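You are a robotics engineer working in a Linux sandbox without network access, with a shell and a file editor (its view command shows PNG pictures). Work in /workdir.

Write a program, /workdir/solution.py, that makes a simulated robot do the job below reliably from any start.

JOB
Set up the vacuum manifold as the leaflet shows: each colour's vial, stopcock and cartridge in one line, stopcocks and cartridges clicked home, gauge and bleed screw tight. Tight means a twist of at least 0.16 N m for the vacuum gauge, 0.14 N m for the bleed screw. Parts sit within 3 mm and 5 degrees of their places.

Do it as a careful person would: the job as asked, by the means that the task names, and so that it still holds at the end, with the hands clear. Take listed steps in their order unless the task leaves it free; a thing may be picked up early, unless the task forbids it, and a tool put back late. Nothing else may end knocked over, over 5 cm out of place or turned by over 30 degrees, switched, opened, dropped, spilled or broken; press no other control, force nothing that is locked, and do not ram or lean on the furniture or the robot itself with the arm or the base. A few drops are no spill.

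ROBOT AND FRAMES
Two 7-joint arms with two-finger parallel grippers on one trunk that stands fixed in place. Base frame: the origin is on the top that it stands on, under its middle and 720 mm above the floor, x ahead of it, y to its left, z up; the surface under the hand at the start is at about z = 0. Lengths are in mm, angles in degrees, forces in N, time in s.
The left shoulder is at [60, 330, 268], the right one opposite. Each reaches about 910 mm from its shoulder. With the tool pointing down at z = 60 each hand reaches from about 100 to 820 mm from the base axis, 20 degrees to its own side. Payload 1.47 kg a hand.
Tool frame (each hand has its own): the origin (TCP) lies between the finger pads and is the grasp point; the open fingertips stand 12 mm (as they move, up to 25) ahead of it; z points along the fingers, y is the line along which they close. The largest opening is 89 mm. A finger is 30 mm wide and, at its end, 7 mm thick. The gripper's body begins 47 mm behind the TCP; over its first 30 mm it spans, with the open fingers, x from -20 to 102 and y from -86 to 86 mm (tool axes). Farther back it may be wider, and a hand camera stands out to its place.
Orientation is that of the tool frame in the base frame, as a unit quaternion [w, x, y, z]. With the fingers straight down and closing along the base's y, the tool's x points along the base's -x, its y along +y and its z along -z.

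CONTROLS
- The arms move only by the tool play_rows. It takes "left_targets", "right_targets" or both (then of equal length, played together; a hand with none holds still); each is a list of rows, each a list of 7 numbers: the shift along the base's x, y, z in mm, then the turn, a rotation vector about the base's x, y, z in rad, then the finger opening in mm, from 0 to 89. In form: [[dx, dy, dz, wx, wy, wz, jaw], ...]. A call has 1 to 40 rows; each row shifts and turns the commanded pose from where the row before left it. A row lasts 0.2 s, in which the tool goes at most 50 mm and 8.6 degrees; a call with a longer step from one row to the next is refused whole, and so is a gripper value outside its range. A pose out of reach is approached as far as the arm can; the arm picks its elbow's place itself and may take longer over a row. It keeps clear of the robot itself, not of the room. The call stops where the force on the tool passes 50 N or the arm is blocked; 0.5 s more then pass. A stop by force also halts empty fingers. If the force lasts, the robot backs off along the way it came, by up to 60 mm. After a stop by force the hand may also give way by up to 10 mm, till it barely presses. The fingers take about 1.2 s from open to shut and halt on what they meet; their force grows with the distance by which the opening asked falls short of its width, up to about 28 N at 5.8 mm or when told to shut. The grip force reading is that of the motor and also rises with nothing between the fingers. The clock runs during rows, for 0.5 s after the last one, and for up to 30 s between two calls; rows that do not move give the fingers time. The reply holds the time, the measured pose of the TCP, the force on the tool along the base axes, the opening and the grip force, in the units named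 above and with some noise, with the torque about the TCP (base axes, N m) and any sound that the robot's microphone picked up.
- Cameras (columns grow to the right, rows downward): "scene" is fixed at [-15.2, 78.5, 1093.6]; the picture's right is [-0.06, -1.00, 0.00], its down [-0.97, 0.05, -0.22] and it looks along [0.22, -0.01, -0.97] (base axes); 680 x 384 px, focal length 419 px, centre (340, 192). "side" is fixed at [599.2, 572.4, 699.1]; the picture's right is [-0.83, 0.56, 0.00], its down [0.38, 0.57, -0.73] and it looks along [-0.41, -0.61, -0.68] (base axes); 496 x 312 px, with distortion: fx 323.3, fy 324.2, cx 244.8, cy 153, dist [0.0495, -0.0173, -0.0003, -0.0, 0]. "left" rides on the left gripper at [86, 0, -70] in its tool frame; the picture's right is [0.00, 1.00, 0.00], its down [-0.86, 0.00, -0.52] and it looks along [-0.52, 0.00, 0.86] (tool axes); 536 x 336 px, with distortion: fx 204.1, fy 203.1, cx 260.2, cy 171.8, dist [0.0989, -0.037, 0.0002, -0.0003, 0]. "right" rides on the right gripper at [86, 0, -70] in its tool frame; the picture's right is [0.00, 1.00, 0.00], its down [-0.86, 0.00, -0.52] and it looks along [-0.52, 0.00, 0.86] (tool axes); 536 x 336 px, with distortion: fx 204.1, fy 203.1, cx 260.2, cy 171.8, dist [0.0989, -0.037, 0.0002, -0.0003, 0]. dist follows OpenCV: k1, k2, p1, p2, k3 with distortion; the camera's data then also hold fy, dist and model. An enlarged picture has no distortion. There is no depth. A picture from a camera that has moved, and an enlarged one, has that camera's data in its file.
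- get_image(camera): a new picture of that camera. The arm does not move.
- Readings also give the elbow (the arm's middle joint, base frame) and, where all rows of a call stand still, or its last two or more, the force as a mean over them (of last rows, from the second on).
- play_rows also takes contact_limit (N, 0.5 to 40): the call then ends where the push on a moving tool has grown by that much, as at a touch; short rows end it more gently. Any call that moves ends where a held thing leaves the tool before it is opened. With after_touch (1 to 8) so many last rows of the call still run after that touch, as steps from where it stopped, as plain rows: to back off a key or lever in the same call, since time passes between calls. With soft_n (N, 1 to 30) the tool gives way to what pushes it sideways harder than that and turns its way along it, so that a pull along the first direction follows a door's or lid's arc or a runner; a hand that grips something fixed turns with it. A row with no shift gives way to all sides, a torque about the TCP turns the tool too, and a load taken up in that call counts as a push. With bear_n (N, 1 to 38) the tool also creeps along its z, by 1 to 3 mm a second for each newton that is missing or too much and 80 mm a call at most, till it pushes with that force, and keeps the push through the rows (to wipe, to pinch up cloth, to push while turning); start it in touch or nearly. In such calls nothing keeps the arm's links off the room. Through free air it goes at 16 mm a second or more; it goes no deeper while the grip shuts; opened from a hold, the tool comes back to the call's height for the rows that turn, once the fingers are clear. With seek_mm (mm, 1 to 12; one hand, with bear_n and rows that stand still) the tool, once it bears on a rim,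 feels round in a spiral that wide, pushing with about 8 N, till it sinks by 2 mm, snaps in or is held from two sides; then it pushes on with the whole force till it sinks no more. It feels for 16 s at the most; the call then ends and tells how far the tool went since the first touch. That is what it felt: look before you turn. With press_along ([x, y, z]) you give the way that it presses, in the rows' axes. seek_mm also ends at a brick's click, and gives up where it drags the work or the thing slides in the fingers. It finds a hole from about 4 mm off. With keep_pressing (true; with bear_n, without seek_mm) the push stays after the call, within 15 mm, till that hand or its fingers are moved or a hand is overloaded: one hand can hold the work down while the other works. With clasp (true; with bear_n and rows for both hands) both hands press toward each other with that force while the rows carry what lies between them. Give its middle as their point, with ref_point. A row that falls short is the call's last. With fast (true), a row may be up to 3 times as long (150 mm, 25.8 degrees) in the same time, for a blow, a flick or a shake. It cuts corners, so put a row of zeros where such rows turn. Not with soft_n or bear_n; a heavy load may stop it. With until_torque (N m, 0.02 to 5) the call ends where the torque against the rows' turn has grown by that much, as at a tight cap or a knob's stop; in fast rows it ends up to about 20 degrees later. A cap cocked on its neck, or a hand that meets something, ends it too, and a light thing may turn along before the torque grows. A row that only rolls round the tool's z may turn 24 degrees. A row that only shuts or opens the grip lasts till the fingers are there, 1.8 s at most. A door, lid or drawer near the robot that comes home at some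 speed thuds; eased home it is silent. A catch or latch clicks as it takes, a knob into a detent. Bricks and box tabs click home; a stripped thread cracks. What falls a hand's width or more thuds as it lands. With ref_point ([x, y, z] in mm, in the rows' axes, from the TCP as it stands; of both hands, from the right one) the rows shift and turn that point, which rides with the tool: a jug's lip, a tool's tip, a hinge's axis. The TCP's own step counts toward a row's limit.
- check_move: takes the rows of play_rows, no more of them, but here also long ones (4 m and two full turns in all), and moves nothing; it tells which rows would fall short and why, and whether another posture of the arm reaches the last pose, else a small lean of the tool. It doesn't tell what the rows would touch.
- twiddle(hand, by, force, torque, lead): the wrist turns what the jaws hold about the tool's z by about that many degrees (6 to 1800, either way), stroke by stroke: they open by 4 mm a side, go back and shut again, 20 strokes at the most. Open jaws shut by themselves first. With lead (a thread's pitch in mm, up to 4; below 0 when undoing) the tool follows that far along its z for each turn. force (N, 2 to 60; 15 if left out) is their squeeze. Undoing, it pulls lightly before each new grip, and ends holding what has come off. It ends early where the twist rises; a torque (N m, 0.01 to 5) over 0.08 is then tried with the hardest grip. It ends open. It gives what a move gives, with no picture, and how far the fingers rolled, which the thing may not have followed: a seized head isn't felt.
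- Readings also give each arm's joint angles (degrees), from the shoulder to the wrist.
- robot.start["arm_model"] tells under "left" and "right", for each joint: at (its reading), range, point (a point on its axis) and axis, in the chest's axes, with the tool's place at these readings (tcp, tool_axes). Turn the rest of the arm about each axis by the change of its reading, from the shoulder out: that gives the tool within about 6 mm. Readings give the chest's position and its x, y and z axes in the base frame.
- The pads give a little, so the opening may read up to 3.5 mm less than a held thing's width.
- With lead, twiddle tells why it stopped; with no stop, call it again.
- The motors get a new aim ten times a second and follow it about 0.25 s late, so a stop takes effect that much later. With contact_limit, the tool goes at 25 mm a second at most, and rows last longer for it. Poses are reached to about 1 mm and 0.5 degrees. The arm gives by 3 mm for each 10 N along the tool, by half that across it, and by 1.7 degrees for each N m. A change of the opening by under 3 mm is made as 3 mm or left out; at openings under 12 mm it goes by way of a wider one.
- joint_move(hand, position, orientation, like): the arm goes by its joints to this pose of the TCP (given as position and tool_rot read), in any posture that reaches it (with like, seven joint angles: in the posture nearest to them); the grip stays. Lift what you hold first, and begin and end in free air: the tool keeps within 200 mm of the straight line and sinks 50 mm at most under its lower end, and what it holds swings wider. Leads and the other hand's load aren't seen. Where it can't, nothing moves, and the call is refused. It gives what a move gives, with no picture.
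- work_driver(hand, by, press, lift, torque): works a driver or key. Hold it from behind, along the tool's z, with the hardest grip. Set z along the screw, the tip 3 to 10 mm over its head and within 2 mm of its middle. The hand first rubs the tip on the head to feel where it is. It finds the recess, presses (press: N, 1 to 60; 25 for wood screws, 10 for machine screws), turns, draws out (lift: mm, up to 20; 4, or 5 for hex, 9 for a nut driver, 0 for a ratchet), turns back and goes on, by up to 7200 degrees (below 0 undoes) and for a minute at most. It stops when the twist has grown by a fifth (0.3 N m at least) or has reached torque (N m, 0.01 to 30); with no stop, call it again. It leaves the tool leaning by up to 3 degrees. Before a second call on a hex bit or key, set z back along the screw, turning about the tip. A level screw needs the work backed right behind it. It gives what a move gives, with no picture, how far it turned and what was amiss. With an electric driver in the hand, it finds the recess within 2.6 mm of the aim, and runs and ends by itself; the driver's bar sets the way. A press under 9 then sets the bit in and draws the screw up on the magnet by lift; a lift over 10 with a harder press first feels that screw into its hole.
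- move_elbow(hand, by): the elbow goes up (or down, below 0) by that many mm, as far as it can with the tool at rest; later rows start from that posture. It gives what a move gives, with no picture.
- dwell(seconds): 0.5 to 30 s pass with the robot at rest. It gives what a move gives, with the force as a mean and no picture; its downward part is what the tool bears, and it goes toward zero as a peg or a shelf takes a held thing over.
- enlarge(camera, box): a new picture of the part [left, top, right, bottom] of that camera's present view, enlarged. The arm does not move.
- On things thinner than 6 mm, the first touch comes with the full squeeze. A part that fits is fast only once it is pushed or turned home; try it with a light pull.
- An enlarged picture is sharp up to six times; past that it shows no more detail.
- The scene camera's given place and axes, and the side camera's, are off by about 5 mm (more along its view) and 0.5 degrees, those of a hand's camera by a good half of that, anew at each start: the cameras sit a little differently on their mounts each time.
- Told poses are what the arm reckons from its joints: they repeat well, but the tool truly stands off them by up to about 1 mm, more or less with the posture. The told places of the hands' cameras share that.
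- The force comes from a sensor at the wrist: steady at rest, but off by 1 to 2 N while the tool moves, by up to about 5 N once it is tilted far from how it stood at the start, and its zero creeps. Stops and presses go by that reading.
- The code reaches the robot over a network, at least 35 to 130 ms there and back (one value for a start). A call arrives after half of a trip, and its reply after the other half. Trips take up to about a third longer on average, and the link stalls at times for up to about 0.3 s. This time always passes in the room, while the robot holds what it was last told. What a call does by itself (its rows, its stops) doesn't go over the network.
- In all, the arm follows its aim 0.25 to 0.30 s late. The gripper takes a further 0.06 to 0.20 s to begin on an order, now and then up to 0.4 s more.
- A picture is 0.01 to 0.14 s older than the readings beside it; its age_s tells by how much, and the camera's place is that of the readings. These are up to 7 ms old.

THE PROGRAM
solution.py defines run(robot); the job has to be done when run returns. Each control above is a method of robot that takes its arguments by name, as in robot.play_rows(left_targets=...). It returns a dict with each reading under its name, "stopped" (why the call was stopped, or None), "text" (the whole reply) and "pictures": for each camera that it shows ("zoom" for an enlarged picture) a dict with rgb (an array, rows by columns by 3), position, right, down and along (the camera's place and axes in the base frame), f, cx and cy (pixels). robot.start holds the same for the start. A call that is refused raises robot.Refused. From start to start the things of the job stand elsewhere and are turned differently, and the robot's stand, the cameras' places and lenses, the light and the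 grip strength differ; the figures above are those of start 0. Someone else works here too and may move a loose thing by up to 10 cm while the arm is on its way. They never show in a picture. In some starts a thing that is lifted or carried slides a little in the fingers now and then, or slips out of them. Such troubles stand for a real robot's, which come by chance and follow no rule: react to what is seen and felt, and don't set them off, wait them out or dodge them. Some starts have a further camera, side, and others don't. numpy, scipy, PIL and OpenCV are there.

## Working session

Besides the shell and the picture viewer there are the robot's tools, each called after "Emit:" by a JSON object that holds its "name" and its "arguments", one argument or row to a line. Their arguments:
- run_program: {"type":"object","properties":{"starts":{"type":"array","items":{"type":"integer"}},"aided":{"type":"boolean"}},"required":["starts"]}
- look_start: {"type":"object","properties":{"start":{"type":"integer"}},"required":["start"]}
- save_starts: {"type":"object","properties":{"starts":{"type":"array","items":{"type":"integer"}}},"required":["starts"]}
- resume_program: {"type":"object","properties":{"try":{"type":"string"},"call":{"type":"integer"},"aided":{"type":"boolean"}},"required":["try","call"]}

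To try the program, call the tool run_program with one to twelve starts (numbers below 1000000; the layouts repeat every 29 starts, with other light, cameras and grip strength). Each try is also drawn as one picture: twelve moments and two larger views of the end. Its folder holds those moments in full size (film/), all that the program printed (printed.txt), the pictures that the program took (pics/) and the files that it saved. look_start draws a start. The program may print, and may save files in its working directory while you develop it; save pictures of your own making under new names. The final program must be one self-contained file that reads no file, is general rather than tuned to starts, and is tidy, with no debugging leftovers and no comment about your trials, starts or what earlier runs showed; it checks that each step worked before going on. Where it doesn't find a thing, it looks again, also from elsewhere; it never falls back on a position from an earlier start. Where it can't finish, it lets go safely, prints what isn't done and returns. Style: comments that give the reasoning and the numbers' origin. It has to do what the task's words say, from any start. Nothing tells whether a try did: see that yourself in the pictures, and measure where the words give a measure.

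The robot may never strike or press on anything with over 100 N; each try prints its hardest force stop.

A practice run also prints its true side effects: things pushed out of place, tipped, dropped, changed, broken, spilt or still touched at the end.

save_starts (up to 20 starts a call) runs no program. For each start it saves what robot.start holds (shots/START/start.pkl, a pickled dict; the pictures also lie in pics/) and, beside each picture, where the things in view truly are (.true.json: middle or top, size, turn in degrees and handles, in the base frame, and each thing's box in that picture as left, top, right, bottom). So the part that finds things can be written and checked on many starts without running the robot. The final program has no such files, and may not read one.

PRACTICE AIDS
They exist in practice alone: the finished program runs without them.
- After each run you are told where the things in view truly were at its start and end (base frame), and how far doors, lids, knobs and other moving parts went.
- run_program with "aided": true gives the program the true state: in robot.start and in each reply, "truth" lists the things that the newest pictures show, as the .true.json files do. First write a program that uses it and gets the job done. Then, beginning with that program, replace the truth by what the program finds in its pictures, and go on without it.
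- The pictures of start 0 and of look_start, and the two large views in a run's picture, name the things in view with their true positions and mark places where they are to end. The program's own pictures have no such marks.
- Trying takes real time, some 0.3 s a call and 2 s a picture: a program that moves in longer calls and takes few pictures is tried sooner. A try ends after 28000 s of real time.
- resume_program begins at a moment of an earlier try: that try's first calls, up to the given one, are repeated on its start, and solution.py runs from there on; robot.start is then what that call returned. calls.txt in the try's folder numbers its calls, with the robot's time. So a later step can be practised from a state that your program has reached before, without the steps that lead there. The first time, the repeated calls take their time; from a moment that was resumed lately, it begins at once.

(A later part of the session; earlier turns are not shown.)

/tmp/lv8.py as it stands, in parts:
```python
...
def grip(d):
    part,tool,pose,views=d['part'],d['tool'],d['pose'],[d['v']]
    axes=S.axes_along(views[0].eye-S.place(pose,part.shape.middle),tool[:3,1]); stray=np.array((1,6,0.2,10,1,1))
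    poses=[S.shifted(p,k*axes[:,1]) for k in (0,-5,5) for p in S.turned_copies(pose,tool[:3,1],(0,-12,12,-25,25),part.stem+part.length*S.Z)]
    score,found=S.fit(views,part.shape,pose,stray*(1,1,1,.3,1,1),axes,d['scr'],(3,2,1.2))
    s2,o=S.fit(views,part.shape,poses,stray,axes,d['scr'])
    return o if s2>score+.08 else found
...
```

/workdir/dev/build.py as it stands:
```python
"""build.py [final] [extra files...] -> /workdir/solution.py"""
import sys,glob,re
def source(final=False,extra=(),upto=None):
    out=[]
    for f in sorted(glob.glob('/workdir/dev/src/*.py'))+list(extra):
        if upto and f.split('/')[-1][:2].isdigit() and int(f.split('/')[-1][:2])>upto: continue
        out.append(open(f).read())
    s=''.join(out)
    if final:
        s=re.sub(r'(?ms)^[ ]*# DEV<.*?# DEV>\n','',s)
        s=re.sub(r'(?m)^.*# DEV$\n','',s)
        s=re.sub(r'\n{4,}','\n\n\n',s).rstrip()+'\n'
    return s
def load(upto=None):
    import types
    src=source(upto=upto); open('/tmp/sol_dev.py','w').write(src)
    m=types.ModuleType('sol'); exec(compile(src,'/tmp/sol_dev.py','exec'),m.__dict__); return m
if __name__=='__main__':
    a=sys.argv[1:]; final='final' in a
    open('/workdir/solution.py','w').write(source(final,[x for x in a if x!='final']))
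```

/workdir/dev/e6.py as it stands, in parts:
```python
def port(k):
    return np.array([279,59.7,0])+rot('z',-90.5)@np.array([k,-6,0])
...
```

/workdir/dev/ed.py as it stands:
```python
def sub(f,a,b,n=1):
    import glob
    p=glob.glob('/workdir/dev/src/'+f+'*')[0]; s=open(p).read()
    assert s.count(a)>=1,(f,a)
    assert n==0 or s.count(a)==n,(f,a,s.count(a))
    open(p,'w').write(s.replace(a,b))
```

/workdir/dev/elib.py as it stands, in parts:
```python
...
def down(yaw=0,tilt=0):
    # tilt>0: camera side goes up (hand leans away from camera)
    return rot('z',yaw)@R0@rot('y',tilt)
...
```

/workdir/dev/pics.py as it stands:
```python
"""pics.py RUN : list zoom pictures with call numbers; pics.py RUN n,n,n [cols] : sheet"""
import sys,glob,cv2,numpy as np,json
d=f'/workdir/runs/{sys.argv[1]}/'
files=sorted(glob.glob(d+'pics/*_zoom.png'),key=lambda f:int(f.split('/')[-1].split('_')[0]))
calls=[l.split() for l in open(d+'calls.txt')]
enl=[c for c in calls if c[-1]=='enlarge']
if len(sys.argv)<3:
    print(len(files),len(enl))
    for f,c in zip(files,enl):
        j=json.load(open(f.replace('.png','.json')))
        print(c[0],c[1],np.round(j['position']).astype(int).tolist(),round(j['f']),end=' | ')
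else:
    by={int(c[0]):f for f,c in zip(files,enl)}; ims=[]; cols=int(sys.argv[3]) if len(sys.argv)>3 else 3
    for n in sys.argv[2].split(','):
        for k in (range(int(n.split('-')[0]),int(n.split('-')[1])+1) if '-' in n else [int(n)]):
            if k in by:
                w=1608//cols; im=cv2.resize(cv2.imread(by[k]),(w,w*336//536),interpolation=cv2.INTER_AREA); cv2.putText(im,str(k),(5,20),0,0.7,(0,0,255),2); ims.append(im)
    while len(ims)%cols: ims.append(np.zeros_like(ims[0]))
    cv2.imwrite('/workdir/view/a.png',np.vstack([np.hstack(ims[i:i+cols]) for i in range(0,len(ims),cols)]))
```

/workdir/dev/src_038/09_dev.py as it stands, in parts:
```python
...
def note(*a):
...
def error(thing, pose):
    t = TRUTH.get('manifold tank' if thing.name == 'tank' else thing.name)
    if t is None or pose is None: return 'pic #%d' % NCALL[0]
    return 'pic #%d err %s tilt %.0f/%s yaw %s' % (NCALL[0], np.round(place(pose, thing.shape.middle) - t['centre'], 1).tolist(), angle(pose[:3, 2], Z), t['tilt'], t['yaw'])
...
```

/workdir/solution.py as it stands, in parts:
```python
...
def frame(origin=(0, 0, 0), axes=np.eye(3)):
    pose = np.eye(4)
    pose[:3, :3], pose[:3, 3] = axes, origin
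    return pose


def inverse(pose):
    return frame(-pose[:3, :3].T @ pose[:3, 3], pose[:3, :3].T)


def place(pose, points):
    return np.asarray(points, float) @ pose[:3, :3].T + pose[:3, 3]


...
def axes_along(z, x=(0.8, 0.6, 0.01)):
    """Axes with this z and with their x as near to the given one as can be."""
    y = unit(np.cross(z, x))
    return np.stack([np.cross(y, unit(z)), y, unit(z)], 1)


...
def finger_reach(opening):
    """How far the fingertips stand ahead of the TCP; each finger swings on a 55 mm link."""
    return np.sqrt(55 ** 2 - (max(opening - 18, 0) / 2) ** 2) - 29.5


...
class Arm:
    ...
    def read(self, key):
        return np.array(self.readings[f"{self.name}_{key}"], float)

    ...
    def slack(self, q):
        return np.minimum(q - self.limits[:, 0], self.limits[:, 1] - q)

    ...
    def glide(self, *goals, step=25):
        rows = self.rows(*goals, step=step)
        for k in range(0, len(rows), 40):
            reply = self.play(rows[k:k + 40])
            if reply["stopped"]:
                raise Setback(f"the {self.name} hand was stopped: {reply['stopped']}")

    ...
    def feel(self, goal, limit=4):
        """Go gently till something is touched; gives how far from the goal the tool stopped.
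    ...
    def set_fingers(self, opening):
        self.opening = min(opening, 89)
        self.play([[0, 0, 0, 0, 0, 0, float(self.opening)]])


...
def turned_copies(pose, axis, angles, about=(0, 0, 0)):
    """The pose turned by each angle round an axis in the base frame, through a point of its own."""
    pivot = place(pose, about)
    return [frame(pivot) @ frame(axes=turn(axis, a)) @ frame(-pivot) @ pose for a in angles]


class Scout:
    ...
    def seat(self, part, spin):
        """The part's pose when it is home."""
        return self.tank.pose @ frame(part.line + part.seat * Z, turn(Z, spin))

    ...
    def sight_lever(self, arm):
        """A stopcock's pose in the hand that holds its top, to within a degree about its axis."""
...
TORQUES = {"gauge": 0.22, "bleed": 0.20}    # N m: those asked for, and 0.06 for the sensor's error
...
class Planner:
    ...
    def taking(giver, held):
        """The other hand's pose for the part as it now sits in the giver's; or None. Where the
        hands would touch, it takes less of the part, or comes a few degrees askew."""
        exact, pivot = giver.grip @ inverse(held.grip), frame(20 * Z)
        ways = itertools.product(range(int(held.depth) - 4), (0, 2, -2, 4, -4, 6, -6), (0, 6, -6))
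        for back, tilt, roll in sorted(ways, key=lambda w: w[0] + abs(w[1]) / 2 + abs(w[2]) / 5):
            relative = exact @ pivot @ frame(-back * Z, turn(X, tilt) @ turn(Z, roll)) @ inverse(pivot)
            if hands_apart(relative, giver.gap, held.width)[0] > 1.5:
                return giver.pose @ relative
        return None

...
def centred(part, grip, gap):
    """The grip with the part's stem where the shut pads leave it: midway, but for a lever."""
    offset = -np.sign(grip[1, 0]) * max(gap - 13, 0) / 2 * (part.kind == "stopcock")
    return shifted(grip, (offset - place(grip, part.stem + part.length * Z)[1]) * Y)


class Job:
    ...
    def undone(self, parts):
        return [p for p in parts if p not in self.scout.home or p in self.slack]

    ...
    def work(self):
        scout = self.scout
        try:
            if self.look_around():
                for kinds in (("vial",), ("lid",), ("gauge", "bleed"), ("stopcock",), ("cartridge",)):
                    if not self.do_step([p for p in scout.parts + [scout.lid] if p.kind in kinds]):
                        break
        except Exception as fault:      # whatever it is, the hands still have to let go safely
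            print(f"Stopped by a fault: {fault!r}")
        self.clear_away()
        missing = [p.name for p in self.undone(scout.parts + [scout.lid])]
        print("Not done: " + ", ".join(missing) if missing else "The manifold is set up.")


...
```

```bash
cd /workdir && python - <<'E'
import sys; sys.path.insert(0,'dev')
from ed import sub
sub('07','''        self.slack = set()      # the screws that have been set in but aren't yet tight
''','''        self.slack = set()      # the screws that have been set in but aren't yet tight
        self.askew = set()      # the stopcocks that have clicked home with their lever turned
''')
sub('07','''        if part.kind == "stopcock" and not arm.clicked:
            self.aim_lever(arm, seat)
''','''        if part.kind == "stopcock" and not arm.clicked:
            if done:
                self.deepen(arm, seat)
            self.aim_lever(arm, seat)
''')
sub('07','''        if part.kind in TORQUES:
            self.slack.add(part)
''','''        if part.kind == "stopcock":
            self.note_seated(arm, seat)
            if abs(self.lever_turn(arm, seat)) > 5:
                self.askew.add(part)
        if part.kind in TORQUES:
            self.slack.add(part)
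''')
sub('07','''    def aim_lever(self, arm, seat):
        """A stopcock clicks home at any turn, and it may have turned while it found its port."""
        for allowed in (1, 1.5, 2, 2.5):        # degrees; the hand turns to within a half
            pose = self.scout.sight_lever(arm)
            arm.grip, lever = inverse(arm.pose) @ pose, seat[:3, :3].T @ pose[:3, 0]
            off = np.degrees(np.arctan2(lever[1], lever[0]))
            note('  lever', off)  # DEV
''','''    @staticmethod
    def note_seated(arm, seat):
        """Take the grip from the load's standing in its place, turned as it was last seen."""
        pose = frame(seat[:3, 3], axes_along(Z, (arm.pose @ arm.grip)[:3, 0]))
        arm.grip = centred(arm.load, inverse(arm.pose) @ pose, arm.gap)

    def deepen(self, arm, seat):
        """Held by its top edge alone, a stopcock may roll or topple under the firm push. Once it
        stands in its port, the fingers can let go and take it lower down."""
        part = arm.load
        held = finger_reach(arm.gap) - place(inverse(arm.pose) @ seat, part.length * Z)[2]
        note('  held', held)  # DEV
        if held < part.head - 3:
            arm.set_fingers(arm.gap + 5)
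            arm.feel(arm.pose @ frame((part.head - held) * Z))
            arm.set_fingers(0)
            self.note_seated(arm, seat)

    def lever_turn(self, arm, seat):
        """How far the held stopcock's lever is turned from where the leaflet has it."""
        pose = self.scout.sight_lever(arm)
        arm.grip, lever = inverse(arm.pose) @ pose, seat[:3, :3].T @ pose[:3, 0]
        note('  lever', np.degrees(np.arctan2(lever[1], lever[0])), error(arm.load, pose))  # DEV
        return np.degrees(np.arctan2(lever[1], lever[0]))

    def aim_lever(self, arm, seat):
        """A stopcock clicks home at any turn, and it may have turned while it found its port."""
        for allowed in (1, 1.5, 2, 2.5):        # degrees; the hand turns to within a half
            off = self.lever_turn(arm, seat)
''')
sub('07','''        missing = [p.name for p in self.undone(scout.parts + [scout.lid])]
''','''        missing = [p.name for p in self.undone(scout.parts + [scout.lid])]
        missing += [f"{p.name} (home, but its lever is turned)" for p in self.askew]
''')
E
python dev/build.py && sed -n 100,120p dev/src/09_dev.py && python - <<'E'
s=open('/workdir/solution.py').read()
def rep(a,b):
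    global s
    assert s.count(a)==1,a
    s=s.replace(a,b)
rep('for kinds in (("vial",), ("lid",), ("gauge", "bleed"), ("stopcock",), ("cartridge",)):','for kinds in (("lid",), ("stopcock",)):')
rep('ways = itertools.product(range(int(held.depth) - 4), (0, 2','ways = itertools.product(range(min(3, int(held.depth) - 5), int(held.depth) - 4), (0, 2')
rep('if held < part.head - 3:','if held < part.head:')
rep('''                self.askew.add(part)
''','''                self.askew.add(part)
            if sum(p.kind == "stopcock" for p in scout.home) == 3:
                note('TWIST')
                arm.glide(*turned_copies(arm.pose, Z, [8], arm.grip[:3, 3]))
                note('torque', arm.read('wrist_torque'))
                self.lever_turn(arm, seat)
''')
s+='''
_run = run
def run(robot):
    _run(robot)
    raise RuntimeError("end of the experiment")
'''
open('/workdir/solution.py','w').write(s)
E
python -m py_compile solution.py
```

```text
    JOB.append(Job(DevRobot(robot)))
    try: JOB[0].work()
    except DevStop: print('dev stop')
    except Exception:
        note(traceback.format_exc()); print(traceback.format_exc()[-700:])
    note('CPU', time.process_time())
# DEV>
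```

Emit:
{"name": "run_program", "arguments": {
  "starts": [18,4,8,14],
  "aided": true
}}

```text
start 18: the program crashed; ended at 502 s after 351 calls; force stops 0; side effects: none; picture: runs/040_start18/film.png
truly, at the start (base frame, mm): manifold lid middle [284.0, 417.0, 19.0], turned 165.0 degrees; red collection vial middle [372.0, 539.0, 42.0], turned -92.0 degrees; yellow collection vial middle [280.0, 542.0, 42.0], turned -92.0 degrees; green collection vial middle [418.0, 537.0, 42.0], turned -92.0 degrees; blue collection vial middle [326.0, 541.0, 42.0], turned -92.0 degrees; vacuum gauge middle [475.0, -64.0, 19.0], turned 123.0 degrees; bleed screw middle [169.0, -54.0, 15.0], turned -55.0 degrees; red stopcock middle [212.0, -233.0, 6.0], turned 64.0 degrees; yellow stopcock middle [232.0, 173.0, 6.0], turned -51.0 degrees; green stopcock middle [399.0, 106.0, 6.0], turned 51.0 degrees; blue stopcock middle [429.0, 337.0, 6.0], turned -79.0 degrees; red cartridge middle [169.0, 189.0, 9.0], turned 75.0 degrees; yellow cartridge middle [170.0, 88.0, 9.0], turned 32.0 degrees; green cartridge middle [142.0, -136.0, 9.0], turned 145.0 degrees; blue cartridge middle [419.0, -184.0, 9.0], turned 0.0 degrees; manifold tank middle [330.0, 210.0, 46.0], turned -90.0 degrees
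truly, at the end (base frame, mm): manifold lid middle [330.0, 210.0, 105.0], turned -90.0 degrees; red collection vial middle [372.0, 539.0, 42.0], turned -92.0 degrees; yellow collection vial middle [280.0, 542.0, 42.0], turned -92.0 degrees; green collection vial middle [418.0, 537.0, 42.0], turned -92.0 degrees; blue collection vial middle [326.0, 541.0, 42.0], turned -92.0 degrees; vacuum gauge middle [475.0, -64.0, 19.0], turned 123.0 degrees; bleed screw middle [169.0, -54.0, 15.0], turned -55.0 degrees; red stopcock middle [321.0, 273.0, 118.0], turned -90.0 degrees; yellow stopcock middle [321.0, 231.0, 118.0], turned -90.0 degrees; green stopcock middle [321.0, 189.0, 118.0], turned -90.0 degrees; blue stopcock middle [321.0, 147.0, 118.0], turned -90.0 degrees; red cartridge middle [169.0, 189.0, 9.0], turned 75.0 degrees; yellow cartridge middle [170.0, 88.0, 9.0], turned 32.0 degrees; green cartridge middle [142.0, -136.0, 9.0], turned 145.0 degrees; blue cartridge middle [419.0, -184.0, 9.0], turned 0.0 degrees; pump head middle [320.0, -550.0, 62.0], turned -90.0 degrees
Not done: red vial, yellow vial, green vial, blue vial, red cartridge, yellow cartridge, green cartridge, blue cartridge, vacuum gauge, bleed screw
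Traceback (most recent call last):
  File "solution.py", line 2608, in run
    raise RuntimeError("end of the experiment")
RuntimeError: end of the experiment

start 4: the program crashed; ended at 568 s after 389 calls; force stops 0; side effects: none; picture: runs/040_start4/film.png
truly, at the start (base frame, mm): manifold lid middle [291.0, 222.0, 19.0], turned 7.0 degrees; red collection vial middle [397.0, 376.0, 42.0], turned -76.0 degrees; yellow collection vial middle [308.0, 353.0, 42.0], turned -76.0 degrees; green collection vial middle [442.0, 387.0, 42.0], turned -76.0 degrees; blue collection vial middle [352.0, 364.0, 42.0], turned -76.0 degrees; vacuum gauge middle [328.0, -390.0, 19.0], turned -179.0 degrees; bleed screw middle [471.0, -120.0, 15.0], turned -152.0 degrees; red stopcock middle [109.0, -225.0, 6.0], turned 161.0 degrees; yellow stopcock middle [510.0, -305.0, 5.0], turned 93.0 degrees; green stopcock middle [440.0, 132.0, 6.0], turned -35.0 degrees; blue stopcock middle [68.0, -79.0, 6.0], turned -12.0 degrees; red cartridge middle [444.0, 15.0, 9.0], turned 68.0 degrees; yellow cartridge middle [442.0, -91.0, 9.0], turned -76.0 degrees; green cartridge middle [141.0, -187.0, 9.0], turned -77.0 degrees; blue cartridge middle [402.0, -147.0, 9.0], turned 79.0 degrees; leaflet middle [605.0, 23.0, 133.0], turned -89.0 degrees
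truly, at the end (base frame, mm): manifold lid middle [329.0, 10.0, 105.0], turned -90.0 degrees; red collection vial middle [397.0, 376.0, 42.0], turned -76.0 degrees; yellow collection vial middle [308.0, 353.0, 42.0], turned -76.0 degrees; green collection vial middle [442.0, 387.0, 42.0], turned -76.0 degrees; blue collection vial middle [352.0, 364.0, 42.0], turned -76.0 degrees; vacuum gauge middle [328.0, -390.0, 19.0], turned -179.0 degrees; bleed screw middle [471.0, -120.0, 15.0], turned -152.0 degrees; red stopcock middle [321.0, 73.0, 118.0], turned -90.0 degrees; yellow stopcock middle [321.0, 31.0, 118.0], turned -90.0 degrees; green stopcock middle [321.0, -11.0, 118.0], turned -90.0 degrees; blue stopcock middle [321.0, -53.0, 118.0], turned -89.0 degrees; red cartridge middle [444.0, 15.0, 9.0], turned 68.0 degrees; yellow cartridge middle [442.0, -91.0, 9.0], turned -76.0 degrees; green cartridge middle [141.0, -187.0, 9.0], turned -77.0 degrees; blue cartridge middle [402.0, -147.0, 9.0], turned 79.0 degrees; pump head middle [320.0, -750.0, 62.0], turned -90.0 degrees
the fingers didn't get the green stopcock right
the left arm was stopped on its way: stopped (left hand): the held thing left the tool; the commanded pose is now the measured one
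Not done: red vial, yellow vial, green vial, blue vial, red cartridge, yellow cartridge, green cartridge, blue cartridge, vacuum gauge, bleed screw
Traceback (most recent call last):
  File "solution.py", line 2608, in run
    raise RuntimeError("end of the experiment")
RuntimeError: end of the experiment

start 8: the program crashed; ended at 665 s after 433 calls; force stops 0; side effects: none; picture: runs/040_start8/film.png
truly, at the start (base frame, mm): manifold lid middle [203.0, 187.0, 19.0], turned 78.0 degrees; red collection vial middle [406.0, 423.0, 42.0], turned -63.0 degrees; yellow collection vial middle [324.0, 381.0, 42.0], turned -63.0 degrees; green collection vial middle [447.0, 444.0, 42.0], turned -63.0 degrees; blue collection vial middle [365.0, 402.0, 42.0], turned -63.0 degrees; vacuum gauge middle [459.0, -90.0, 19.0], turned -66.0 degrees; bleed screw middle [475.0, -184.0, 15.0], turned -175.0 degrees; red stopcock middle [107.0, -142.0, 6.0], turned -100.0 degrees; yellow stopcock middle [182.0, -309.0, 5.0], turned 91.0 degrees; green stopcock middle [520.0, -169.0, 6.0], turned -93.0 degrees; blue stopcock middle [377.0, -308.0, 5.0], turned -66.0 degrees; red cartridge middle [445.0, 125.0, 9.0], turned -118.0 degrees; yellow cartridge middle [369.0, -275.0, 9.0], turned 161.0 degrees; green cartridge middle [438.0, -9.0, 9.0], turned -125.0 degrees; blue cartridge middle [249.0, -33.0, 9.0], turned 48.0 degrees; manifold tank middle [330.0, 110.0, 46.0], turned -90.0 degrees
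truly, at the end (base frame, mm): manifold lid middle [329.0, 110.0, 105.0], turned -90.0 degrees; red collection vial middle [406.0, 423.0, 42.0], turned -63.0 degrees; yellow collection vial middle [324.0, 381.0, 42.0], turned -63.0 degrees; green collection vial middle [447.0, 444.0, 42.0], turned -63.0 degrees; blue collection vial middle [365.0, 402.0, 42.0], turned -63.0 degrees; vacuum gauge middle [459.0, -90.0, 19.0], turned -66.0 degrees; bleed screw middle [475.0, -184.0, 15.0], turned -175.0 degrees; red stopcock middle [321.0, 173.0, 118.0], turned -90.0 degrees; yellow stopcock middle [321.0, 131.0, 118.0], turned -90.0 degrees; green stopcock middle [321.0, 89.0, 118.0], turned -90.0 degrees; blue stopcock middle [321.0, 47.0, 118.0], turned -91.0 degrees; red cartridge middle [445.0, 125.0, 9.0], turned -118.0 degrees; yellow cartridge middle [369.0, -275.0, 9.0], turned 161.0 degrees; green cartridge middle [438.0, -9.0, 9.0], turned -125.0 degrees; blue cartridge middle [249.0, -33.0, 9.0], turned 48.0 degrees; pump head middle [320.0, -650.0, 62.0], turned -90.0 degrees
the lever of the blue stopcock isn't in sight
the lever of the blue stopcock isn't in sight
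Not done: red vial, yellow vial, green vial, blue vial, red cartridge, yellow cartridge, green cartridge, blue cartridge, vacuum gauge, bleed screw
Traceback (most recent call last):
  File "solution.py", line 2608, in run
    raise RuntimeError("end of the experiment")
RuntimeError: end of the experiment

start 14: the program crashed; ended at 633 s after 408 calls; force stops 0; side effects: none; picture: runs/040_start14/film.png
truly, at the start (base frame, mm): manifold lid middle [304.0, 203.0, 19.0], turned -3.0 degrees; red collection vial middle [456.0, 337.0, 42.0], turned -87.0 degrees; yellow collection vial middle [364.0, 331.0, 42.0], turned -87.0 degrees; green collection vial middle [502.0, 339.0, 42.0], turned -87.0 degrees; blue collection vial middle [410.0, 334.0, 42.0], turned -87.0 degrees; vacuum gauge middle [220.0, -25.0, 19.0], turned -74.0 degrees; bleed screw middle [465.0, -286.0, 15.0], turned 88.0 degrees; red stopcock middle [396.0, -62.0, 6.0], turned 15.0 degrees; yellow stopcock middle [134.0, -58.0, 6.0], turned 7.0 degrees; green stopcock middle [263.0, -100.0, 6.0], turned -154.0 degrees; blue stopcock middle [483.0, -76.0, 6.0], turned -172.0 degrees; red cartridge middle [118.0, -124.0, 9.0], turned 115.0 degrees; yellow cartridge middle [435.0, -160.0, 9.0], turned -40.0 degrees; green cartridge middle [423.0, 87.0, 9.0], turned -161.0 degrees; blue cartridge middle [151.0, 72.0, 9.0], turned 10.0 degrees; manifold tank middle [330.0, 10.0, 46.0], turned -90.0 degrees
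truly, at the end (base frame, mm): manifold lid middle [330.0, 9.0, 105.0], turned -90.0 degrees; red collection vial middle [456.0, 337.0, 42.0], turned -87.0 degrees; yellow collection vial middle [364.0, 331.0, 42.0], turned -87.0 degrees; green collection vial middle [502.0, 339.0, 42.0], turned -87.0 degrees; blue collection vial middle [410.0, 334.0, 42.0], turned -87.0 degrees; vacuum gauge middle [220.0, -25.0, 19.0], turned -74.0 degrees; bleed screw middle [465.0, -286.0, 15.0], turned 88.0 degrees; red stopcock middle [321.0, 72.0, 118.0], turned -91.0 degrees; yellow stopcock middle [321.0, 30.0, 118.0], turned -90.0 degrees; green stopcock middle [321.0, -12.0, 118.0], turned -89.0 degrees; blue stopcock middle [321.0, -54.0, 118.0], turned -90.0 degrees; red cartridge middle [118.0, -124.0, 9.0], turned 115.0 degrees; yellow cartridge middle [435.0, -160.0, 9.0], turned -40.0 degrees; green cartridge middle [423.0, 87.0, 9.0], turned -161.0 degrees; blue cartridge middle [151.0, 72.0, 9.0], turned 10.0 degrees; pump head middle [320.0, -750.0, 62.0], turned -90.0 degrees
Not done: red vial, yellow vial, green vial, blue vial, red cartridge, yellow cartridge, green cartridge, blue cartridge, vacuum gauge, bleed screw
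Traceback (most recent call last):
  File "solution.py", line 2608, in run
    raise RuntimeError("end of the experiment")
RuntimeError: end of the experiment
```

```bash
cd /workdir && for d in runs/040_*; do echo == $d; grep -E "^  (held|lever|light stopcock|seek stopcock|firm stopcock)|^TWIST|^torque|isn't in sight" $d/log.txt | sed -E 's/pic #([0-9]+) err/#\1/; s/  +/ /g; s/stopcock //; s/tilt [0-9]+\///' | cut -c1-60 | tr '\n' '|' | sed 's/| light/\n light/g'; echo; done
```

```text
== runs/040_start14
 light [0.74, -0.15, -0.65]| held 7.28| lever 1.08 #129 [-0.0, -0.6, -0.9] 0 yaw -89.0| lever 0.04 #131 [-0.9, -0.6, -0.7] 0 yaw -90.0| firm [0.94, -0.44, -1.44]| lever -0.12 #136 [-1.3, -0.3, -0.2] 0 yaw -90.0
 light [0.54, 0.59, -0.12]| held 3.46| lever 2.03 #222 [-1.8, 0.9, -0.7] 1 yaw -87.0| lever 0.29 #224 [-1.8, 1.3, -0.7] 1 yaw -89.0| firm [1.46, 1.38, -1.35]| lever 1.14 #229 [-1.6, 1.1, 0.1] 0 yaw -89.0
 light [-0.31, 0.42, 1.3]| held 5.01| lever -3.15 #301 [-1.4, 0.5, -0.8] 0 yaw -93.0| lever -0.3 #303 [-1.4, 0.4, -0.6] 0 yaw -90.0| firm [0.84, 0.58, -1.01]| lever -0.28 #308 [-1.6, 0.3, -0.2] 0 yaw -91.0
 light [0.37, 0.2, 0.36]| held 4.19| lever 2.6 #394 [-1.1, 1.2, -0.7] 0 yaw -88.0| lever -0.01 #396 [-1.2, 1.4, -0.8] 0 yaw -90.0| firm [0.69, 0.99, -1.52]| lever 0.22 #401 [-1.4, 0.2, -0.1] 0 yaw -90.0|TWIST|torque [-0.05, 0.07, -0.05]| lever 0.33 #403 [-1.6, 1.0, -0.3] 0 yaw -90.0|
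== runs/040_start18
 light [0.22, -0.42, 0.77]| held 5.83| lever -1.04 #135 [-0.0, -0.3, -0.6] 0 yaw -90.0| lever -0.4 #137 [0.1, -0.2, -0.5] 0 yaw -90.0| firm [1.74, -0.35, -1.03]| lever -0.33 #142 [-0.4, 0.4, 0.1] 1 yaw -90.0
 light [0.12, 0.63, 0.4]| held 5.69| lever -0.3 #193 [1.8, 0.5, -0.5] 0 yaw -90.0| firm [1.01, 0.15, -1.59]| lever 0.09 #198 [1.4, 0.6, 0.0] 0 yaw -90.0
 light [0.77, -0.44, 0.34]| held 4.69| lever -2.42 #254 [-0.1, 0.1, -0.7] 0 yaw -93.0| lever 0.36 #256 [-0.1, 0.1, -0.7] 0 yaw -90.0| firm [1.41, -0.56, -1.08]| lever 0.14 #261 [-0.5, -0.3, -0.3] 0 yaw -91.0
 light [0.63, 0.69, 0.09]| held 5.58| lever -2.86 #338 [-0.0, 0.4, -0.7] 0 yaw -93.0| lever -0.21 #340 [-0.0, 0.1, -0.6] 0 yaw -90.0| firm [1.12, -0.0, -1.17]| lever -0.36 #345 [-0.4, 0.1, -0.0] 0 yaw -90.0|TWIST|torque [-0.12, -0.02, -0.06]| lever 0.35 #347 [-1.2, 0.1, 0.1] 0 yaw -90.0|
== runs/040_start4
 light [0.7, 0.04, -1.37]| held 7.28| lever -4.58 #130 [-1.4, -0.1, -0.9] 0 yaw -94.0| lever -0.45 #132 [-1.5, -0.4, -0.8] 0 yaw -90.0| firm [1.12, -0.55, -3.88]| lever -0.14 #137 [-1.7, 0.3, -0.3] 0 yaw -90.0
 light [0.8, -0.18, -0.58]| held 7.7| lever 0.24 #235 [-0.4, 0.3, -0.8] 0 yaw -89.0| firm [1.29, -0.35, -3.54]| lever -0.29 #240 [-1.7, -0.3, -0.2] 1 yaw -90.0
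 light [0.7, 0.35, -0.69]| held 7.28| lever 0.11 #298 [-0.4, 0.6, -0.7] 1 yaw -89.0| firm [2.12, 0.59, -3.76]| lever 1.14 #303 [-0.9, -0.2, -0.2] 1 yaw -89.0
 light [0.95, -1.04, -0.77]| held 7.09| lever -0.07 #376 [-0.4, -0.5, -0.7] 0 yaw -89.0| firm [1.63, -1.08, -3.73]| lever -0.16 #381 [-1.8, -0.3, -0.2] 1 yaw -89.0|TWIST|torque [-0.04, -0.03, -0.05]| lever -0.18 #383 [-2.5, -0.5, -0.2] 0 yaw -89.0|
== runs/040_start8
 light [0.28, 0.18, 0.54]| held 7.4| lever 3.1 #140 [-0.0, 0.9, -0.6] 0 yaw -87.0| lever 0.3 #142 [-0.1, 1.1, -0.8] 0 yaw -90.0| firm [0.81, -0.11, -1.7]| lever 0.75 #147 [-0.5, 1.0, -0.1] 0 yaw -89.0
 light [0.31, -0.22, -0.87]| held 8.19| lever -2.31 #219 [-1.0, 0.9, -0.9] 0 yaw -93.0| lever 0.11 #221 [-1.0, 0.9, -0.9] 0 yaw -90.0| firm [0.96, -0.94, -1.43]| lever -0.06 #226 [-2.3, 0.7, -0.2] 0 yaw -90.0
 light [0.1, -0.15, -0.2]| held 6.96| lever -3.7 #273 [-1.5, 0.3, -0.6] 0 yaw -94.0| lever 0.4 #275 [-1.7, 0.1, -1.3] 0 yaw -90.0| firm [0.7, -0.7, -1.34]| lever 0.34 #280 [-1.9, 0.7, -0.2] 0 yaw -90.0|SETBACK the lever of the blue isn't in sight|SETBACK the lever of the blue isn't in sight
 light [0.81, 0.13, 0.07]| held 7.18| lever -1.33 #419 [-0.2, 1.4, -0.9] 0 yaw -92.0| lever -0.49 #421 [-0.5, 1.4, -1.2] 0 yaw -91.0| firm [1.13, -0.9, -1.78]| lever -1.0 #426 [-1.7, 0.8, -0.2] 0 yaw -91.0|TWIST|torque [-0.16, -0.07, -0.14]| lever -0.28 #428 [-2.0, 1.2, -0.4] 0 yaw -91.0|
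```

```bash
cd /workdir && python dev/build.py final && awk 'length>120' solution.py | wc -l && python -m py_compile solution.py && grep -cE 'note\(|DEV|trace\(' solution.py; diff dev/final_038.py solution.py | grep -c '^[<>]'; grep -n "isn't in sight" -B7 runs/040_start8/log.txt | cut -c1-190 | grep -v "^.*   \. " | head -24; python dev/pics.py 040_start8 300-420 5
```

```text
0
0
35
471-@95 sight_manifold
472-@96 track
473-track manifold lid 0.7 [[328.1, 110.8, 86.0] z[-0.0, -0.0, 1.0] x[0.0, -1.0, -0.0]] moved 0.41 pic #345 err [-1.9, 0.8, 4.0] tilt 0/0 yaw -90.0
474-@97 fit_grip
475-@98 fit_lever
476-@99 fit_lever
477-fit_grip blue stopcock 1 0.63 tip,top moved [[0.09, 1.55, 0.07], [0.25, 1.53, 0.07]] grip [[0.6, 0.7, 46.6] z[0.006, -0.001, -1.0] x[0.91, 0.41, 0.01]] pic #346 err [-5.7, 3.0, -1.8] til
478:SETBACK the lever of the blue stopcock isn't in sight
--
493-@106 fit_grip
494-@107 fit_lever
495-@108 fit_lever
496-fit_grip blue stopcock 2 0.46 tip,top moved [[0.47, 0.01, -0.77], [0.39, 0.38, -0.76]] grip [[1.0, 0.7, 45.8] z[0.003, 0.013, -1.0] x[0.94, 0.33, 0.01]] pic #356 err [-6.0, 0.8, -0.8] ti
499:SETBACK the lever of the blue stopcock isn't in sight
```

View /workdir/view/a.png

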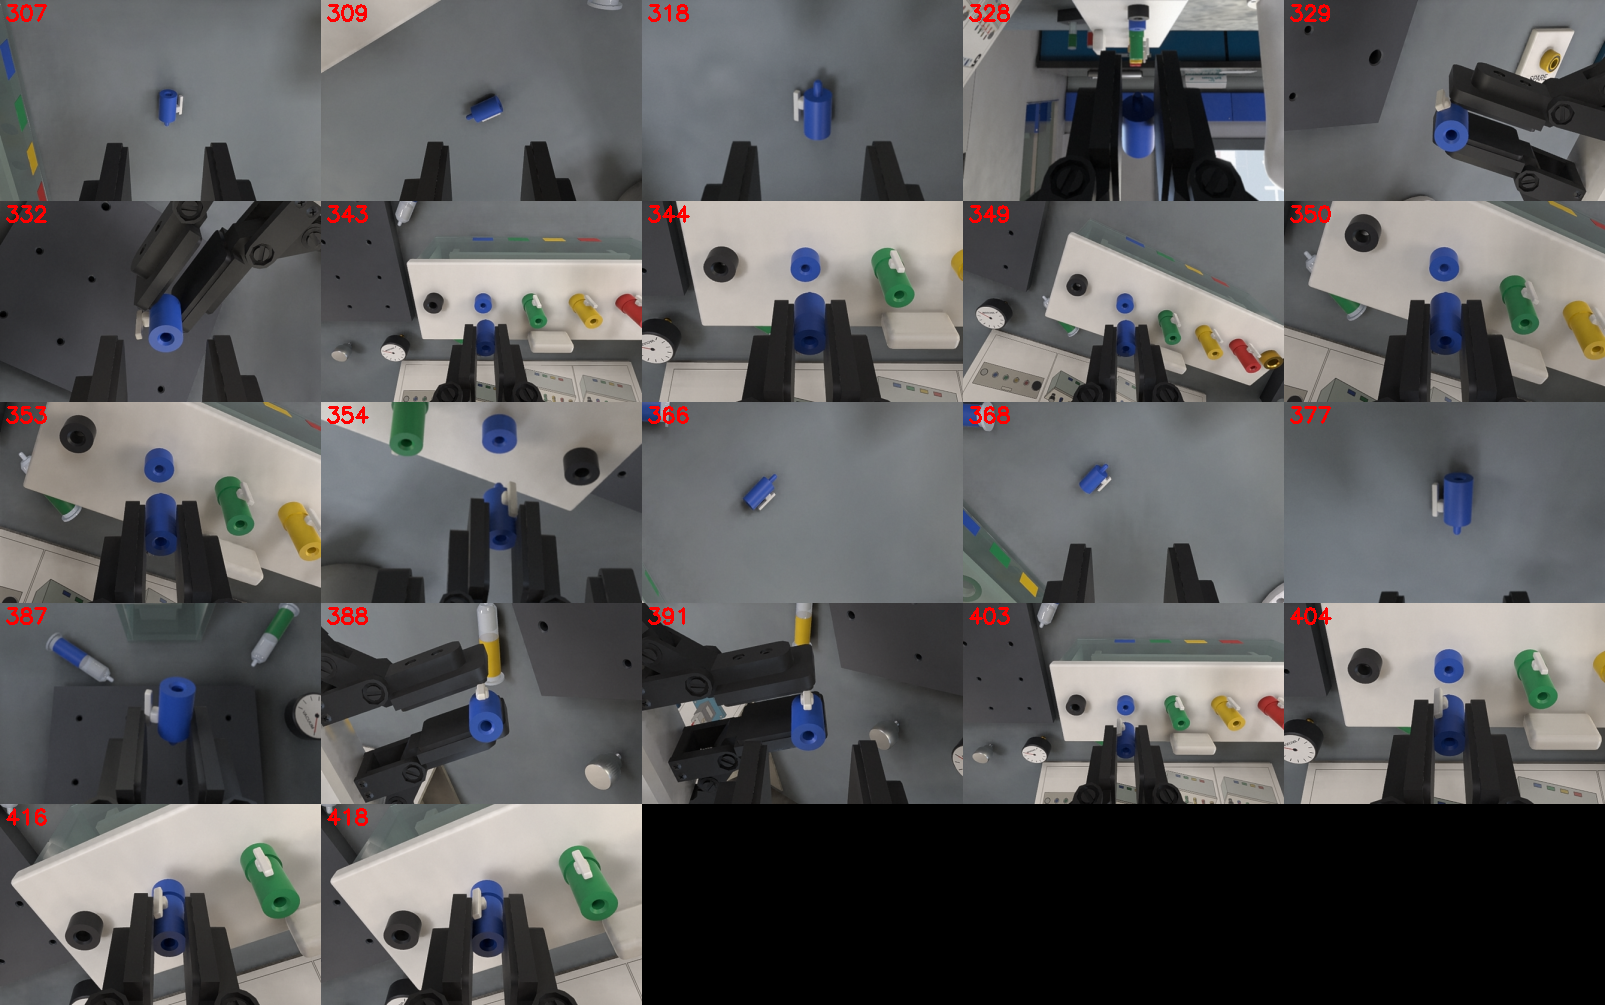

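```bash
cd /workdir && cp solution.py dev/final_041.py && cp -r dev/src dev/src_041 && diff dev/final_038.py solution.py
```

```text
2078a2079
>         self.askew = set()      # the stopcocks that have clicked home with their lever turned
2239a2241,2242
>             if done:
>                 self.deepen(arm, seat)
2250a2254,2257
>         if part.kind == "stopcock":
>             self.note_seated(arm, seat)
>             if abs(self.lever_turn(arm, seat)) > 5:
>                 self.askew.add(part)
2275a2283,2305
>     @staticmethod
>     def note_seated(arm, seat):
>         """Take the grip from the load's standing in its place, turned as it was last seen."""
>         pose = frame(seat[:3, 3], axes_along(Z, (arm.pose @ arm.grip)[:3, 0]))
>         arm.grip = centred(arm.load, inverse(arm.pose) @ pose, arm.gap)
> 
>     def deepen(self, arm, seat):
>         """Held by its top edge alone, a stopcock may roll or topple under the firm push. Once it
>         stands in its port, the fingers can let go and take it lower down."""
>         part = arm.load
>         held = finger_reach(arm.gap) - place(inverse(arm.pose) @ seat, part.length * Z)[2]
>         if held < part.head - 3:
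>             arm.set_fingers(arm.gap + 5)
>             arm.feel(arm.pose @ frame((part.head - held) * Z))
>             arm.set_fingers(0)
>             self.note_seated(arm, seat)
> 
>     def lever_turn(self, arm, seat):
>         """How far the held stopcock's lever is turned from where the leaflet has it."""
>         pose = self.scout.sight_lever(arm)
>         arm.grip, lever = inverse(arm.pose) @ pose, seat[:3, :3].T @ pose[:3, 0]
>         return np.degrees(np.arctan2(lever[1], lever[0]))
> 
2279,2281c2309
<             pose = self.scout.sight_lever(arm)
<             arm.grip, lever = inverse(arm.pose) @ pose, seat[:3, :3].T @ pose[:3, 0]
<             off = np.degrees(np.arctan2(lever[1], lever[0]))
---
>             off = self.lever_turn(arm, seat)
2423a2452
>         missing += [f"{p.name} (home, but its lever is turned)" for p in self.askew]
```

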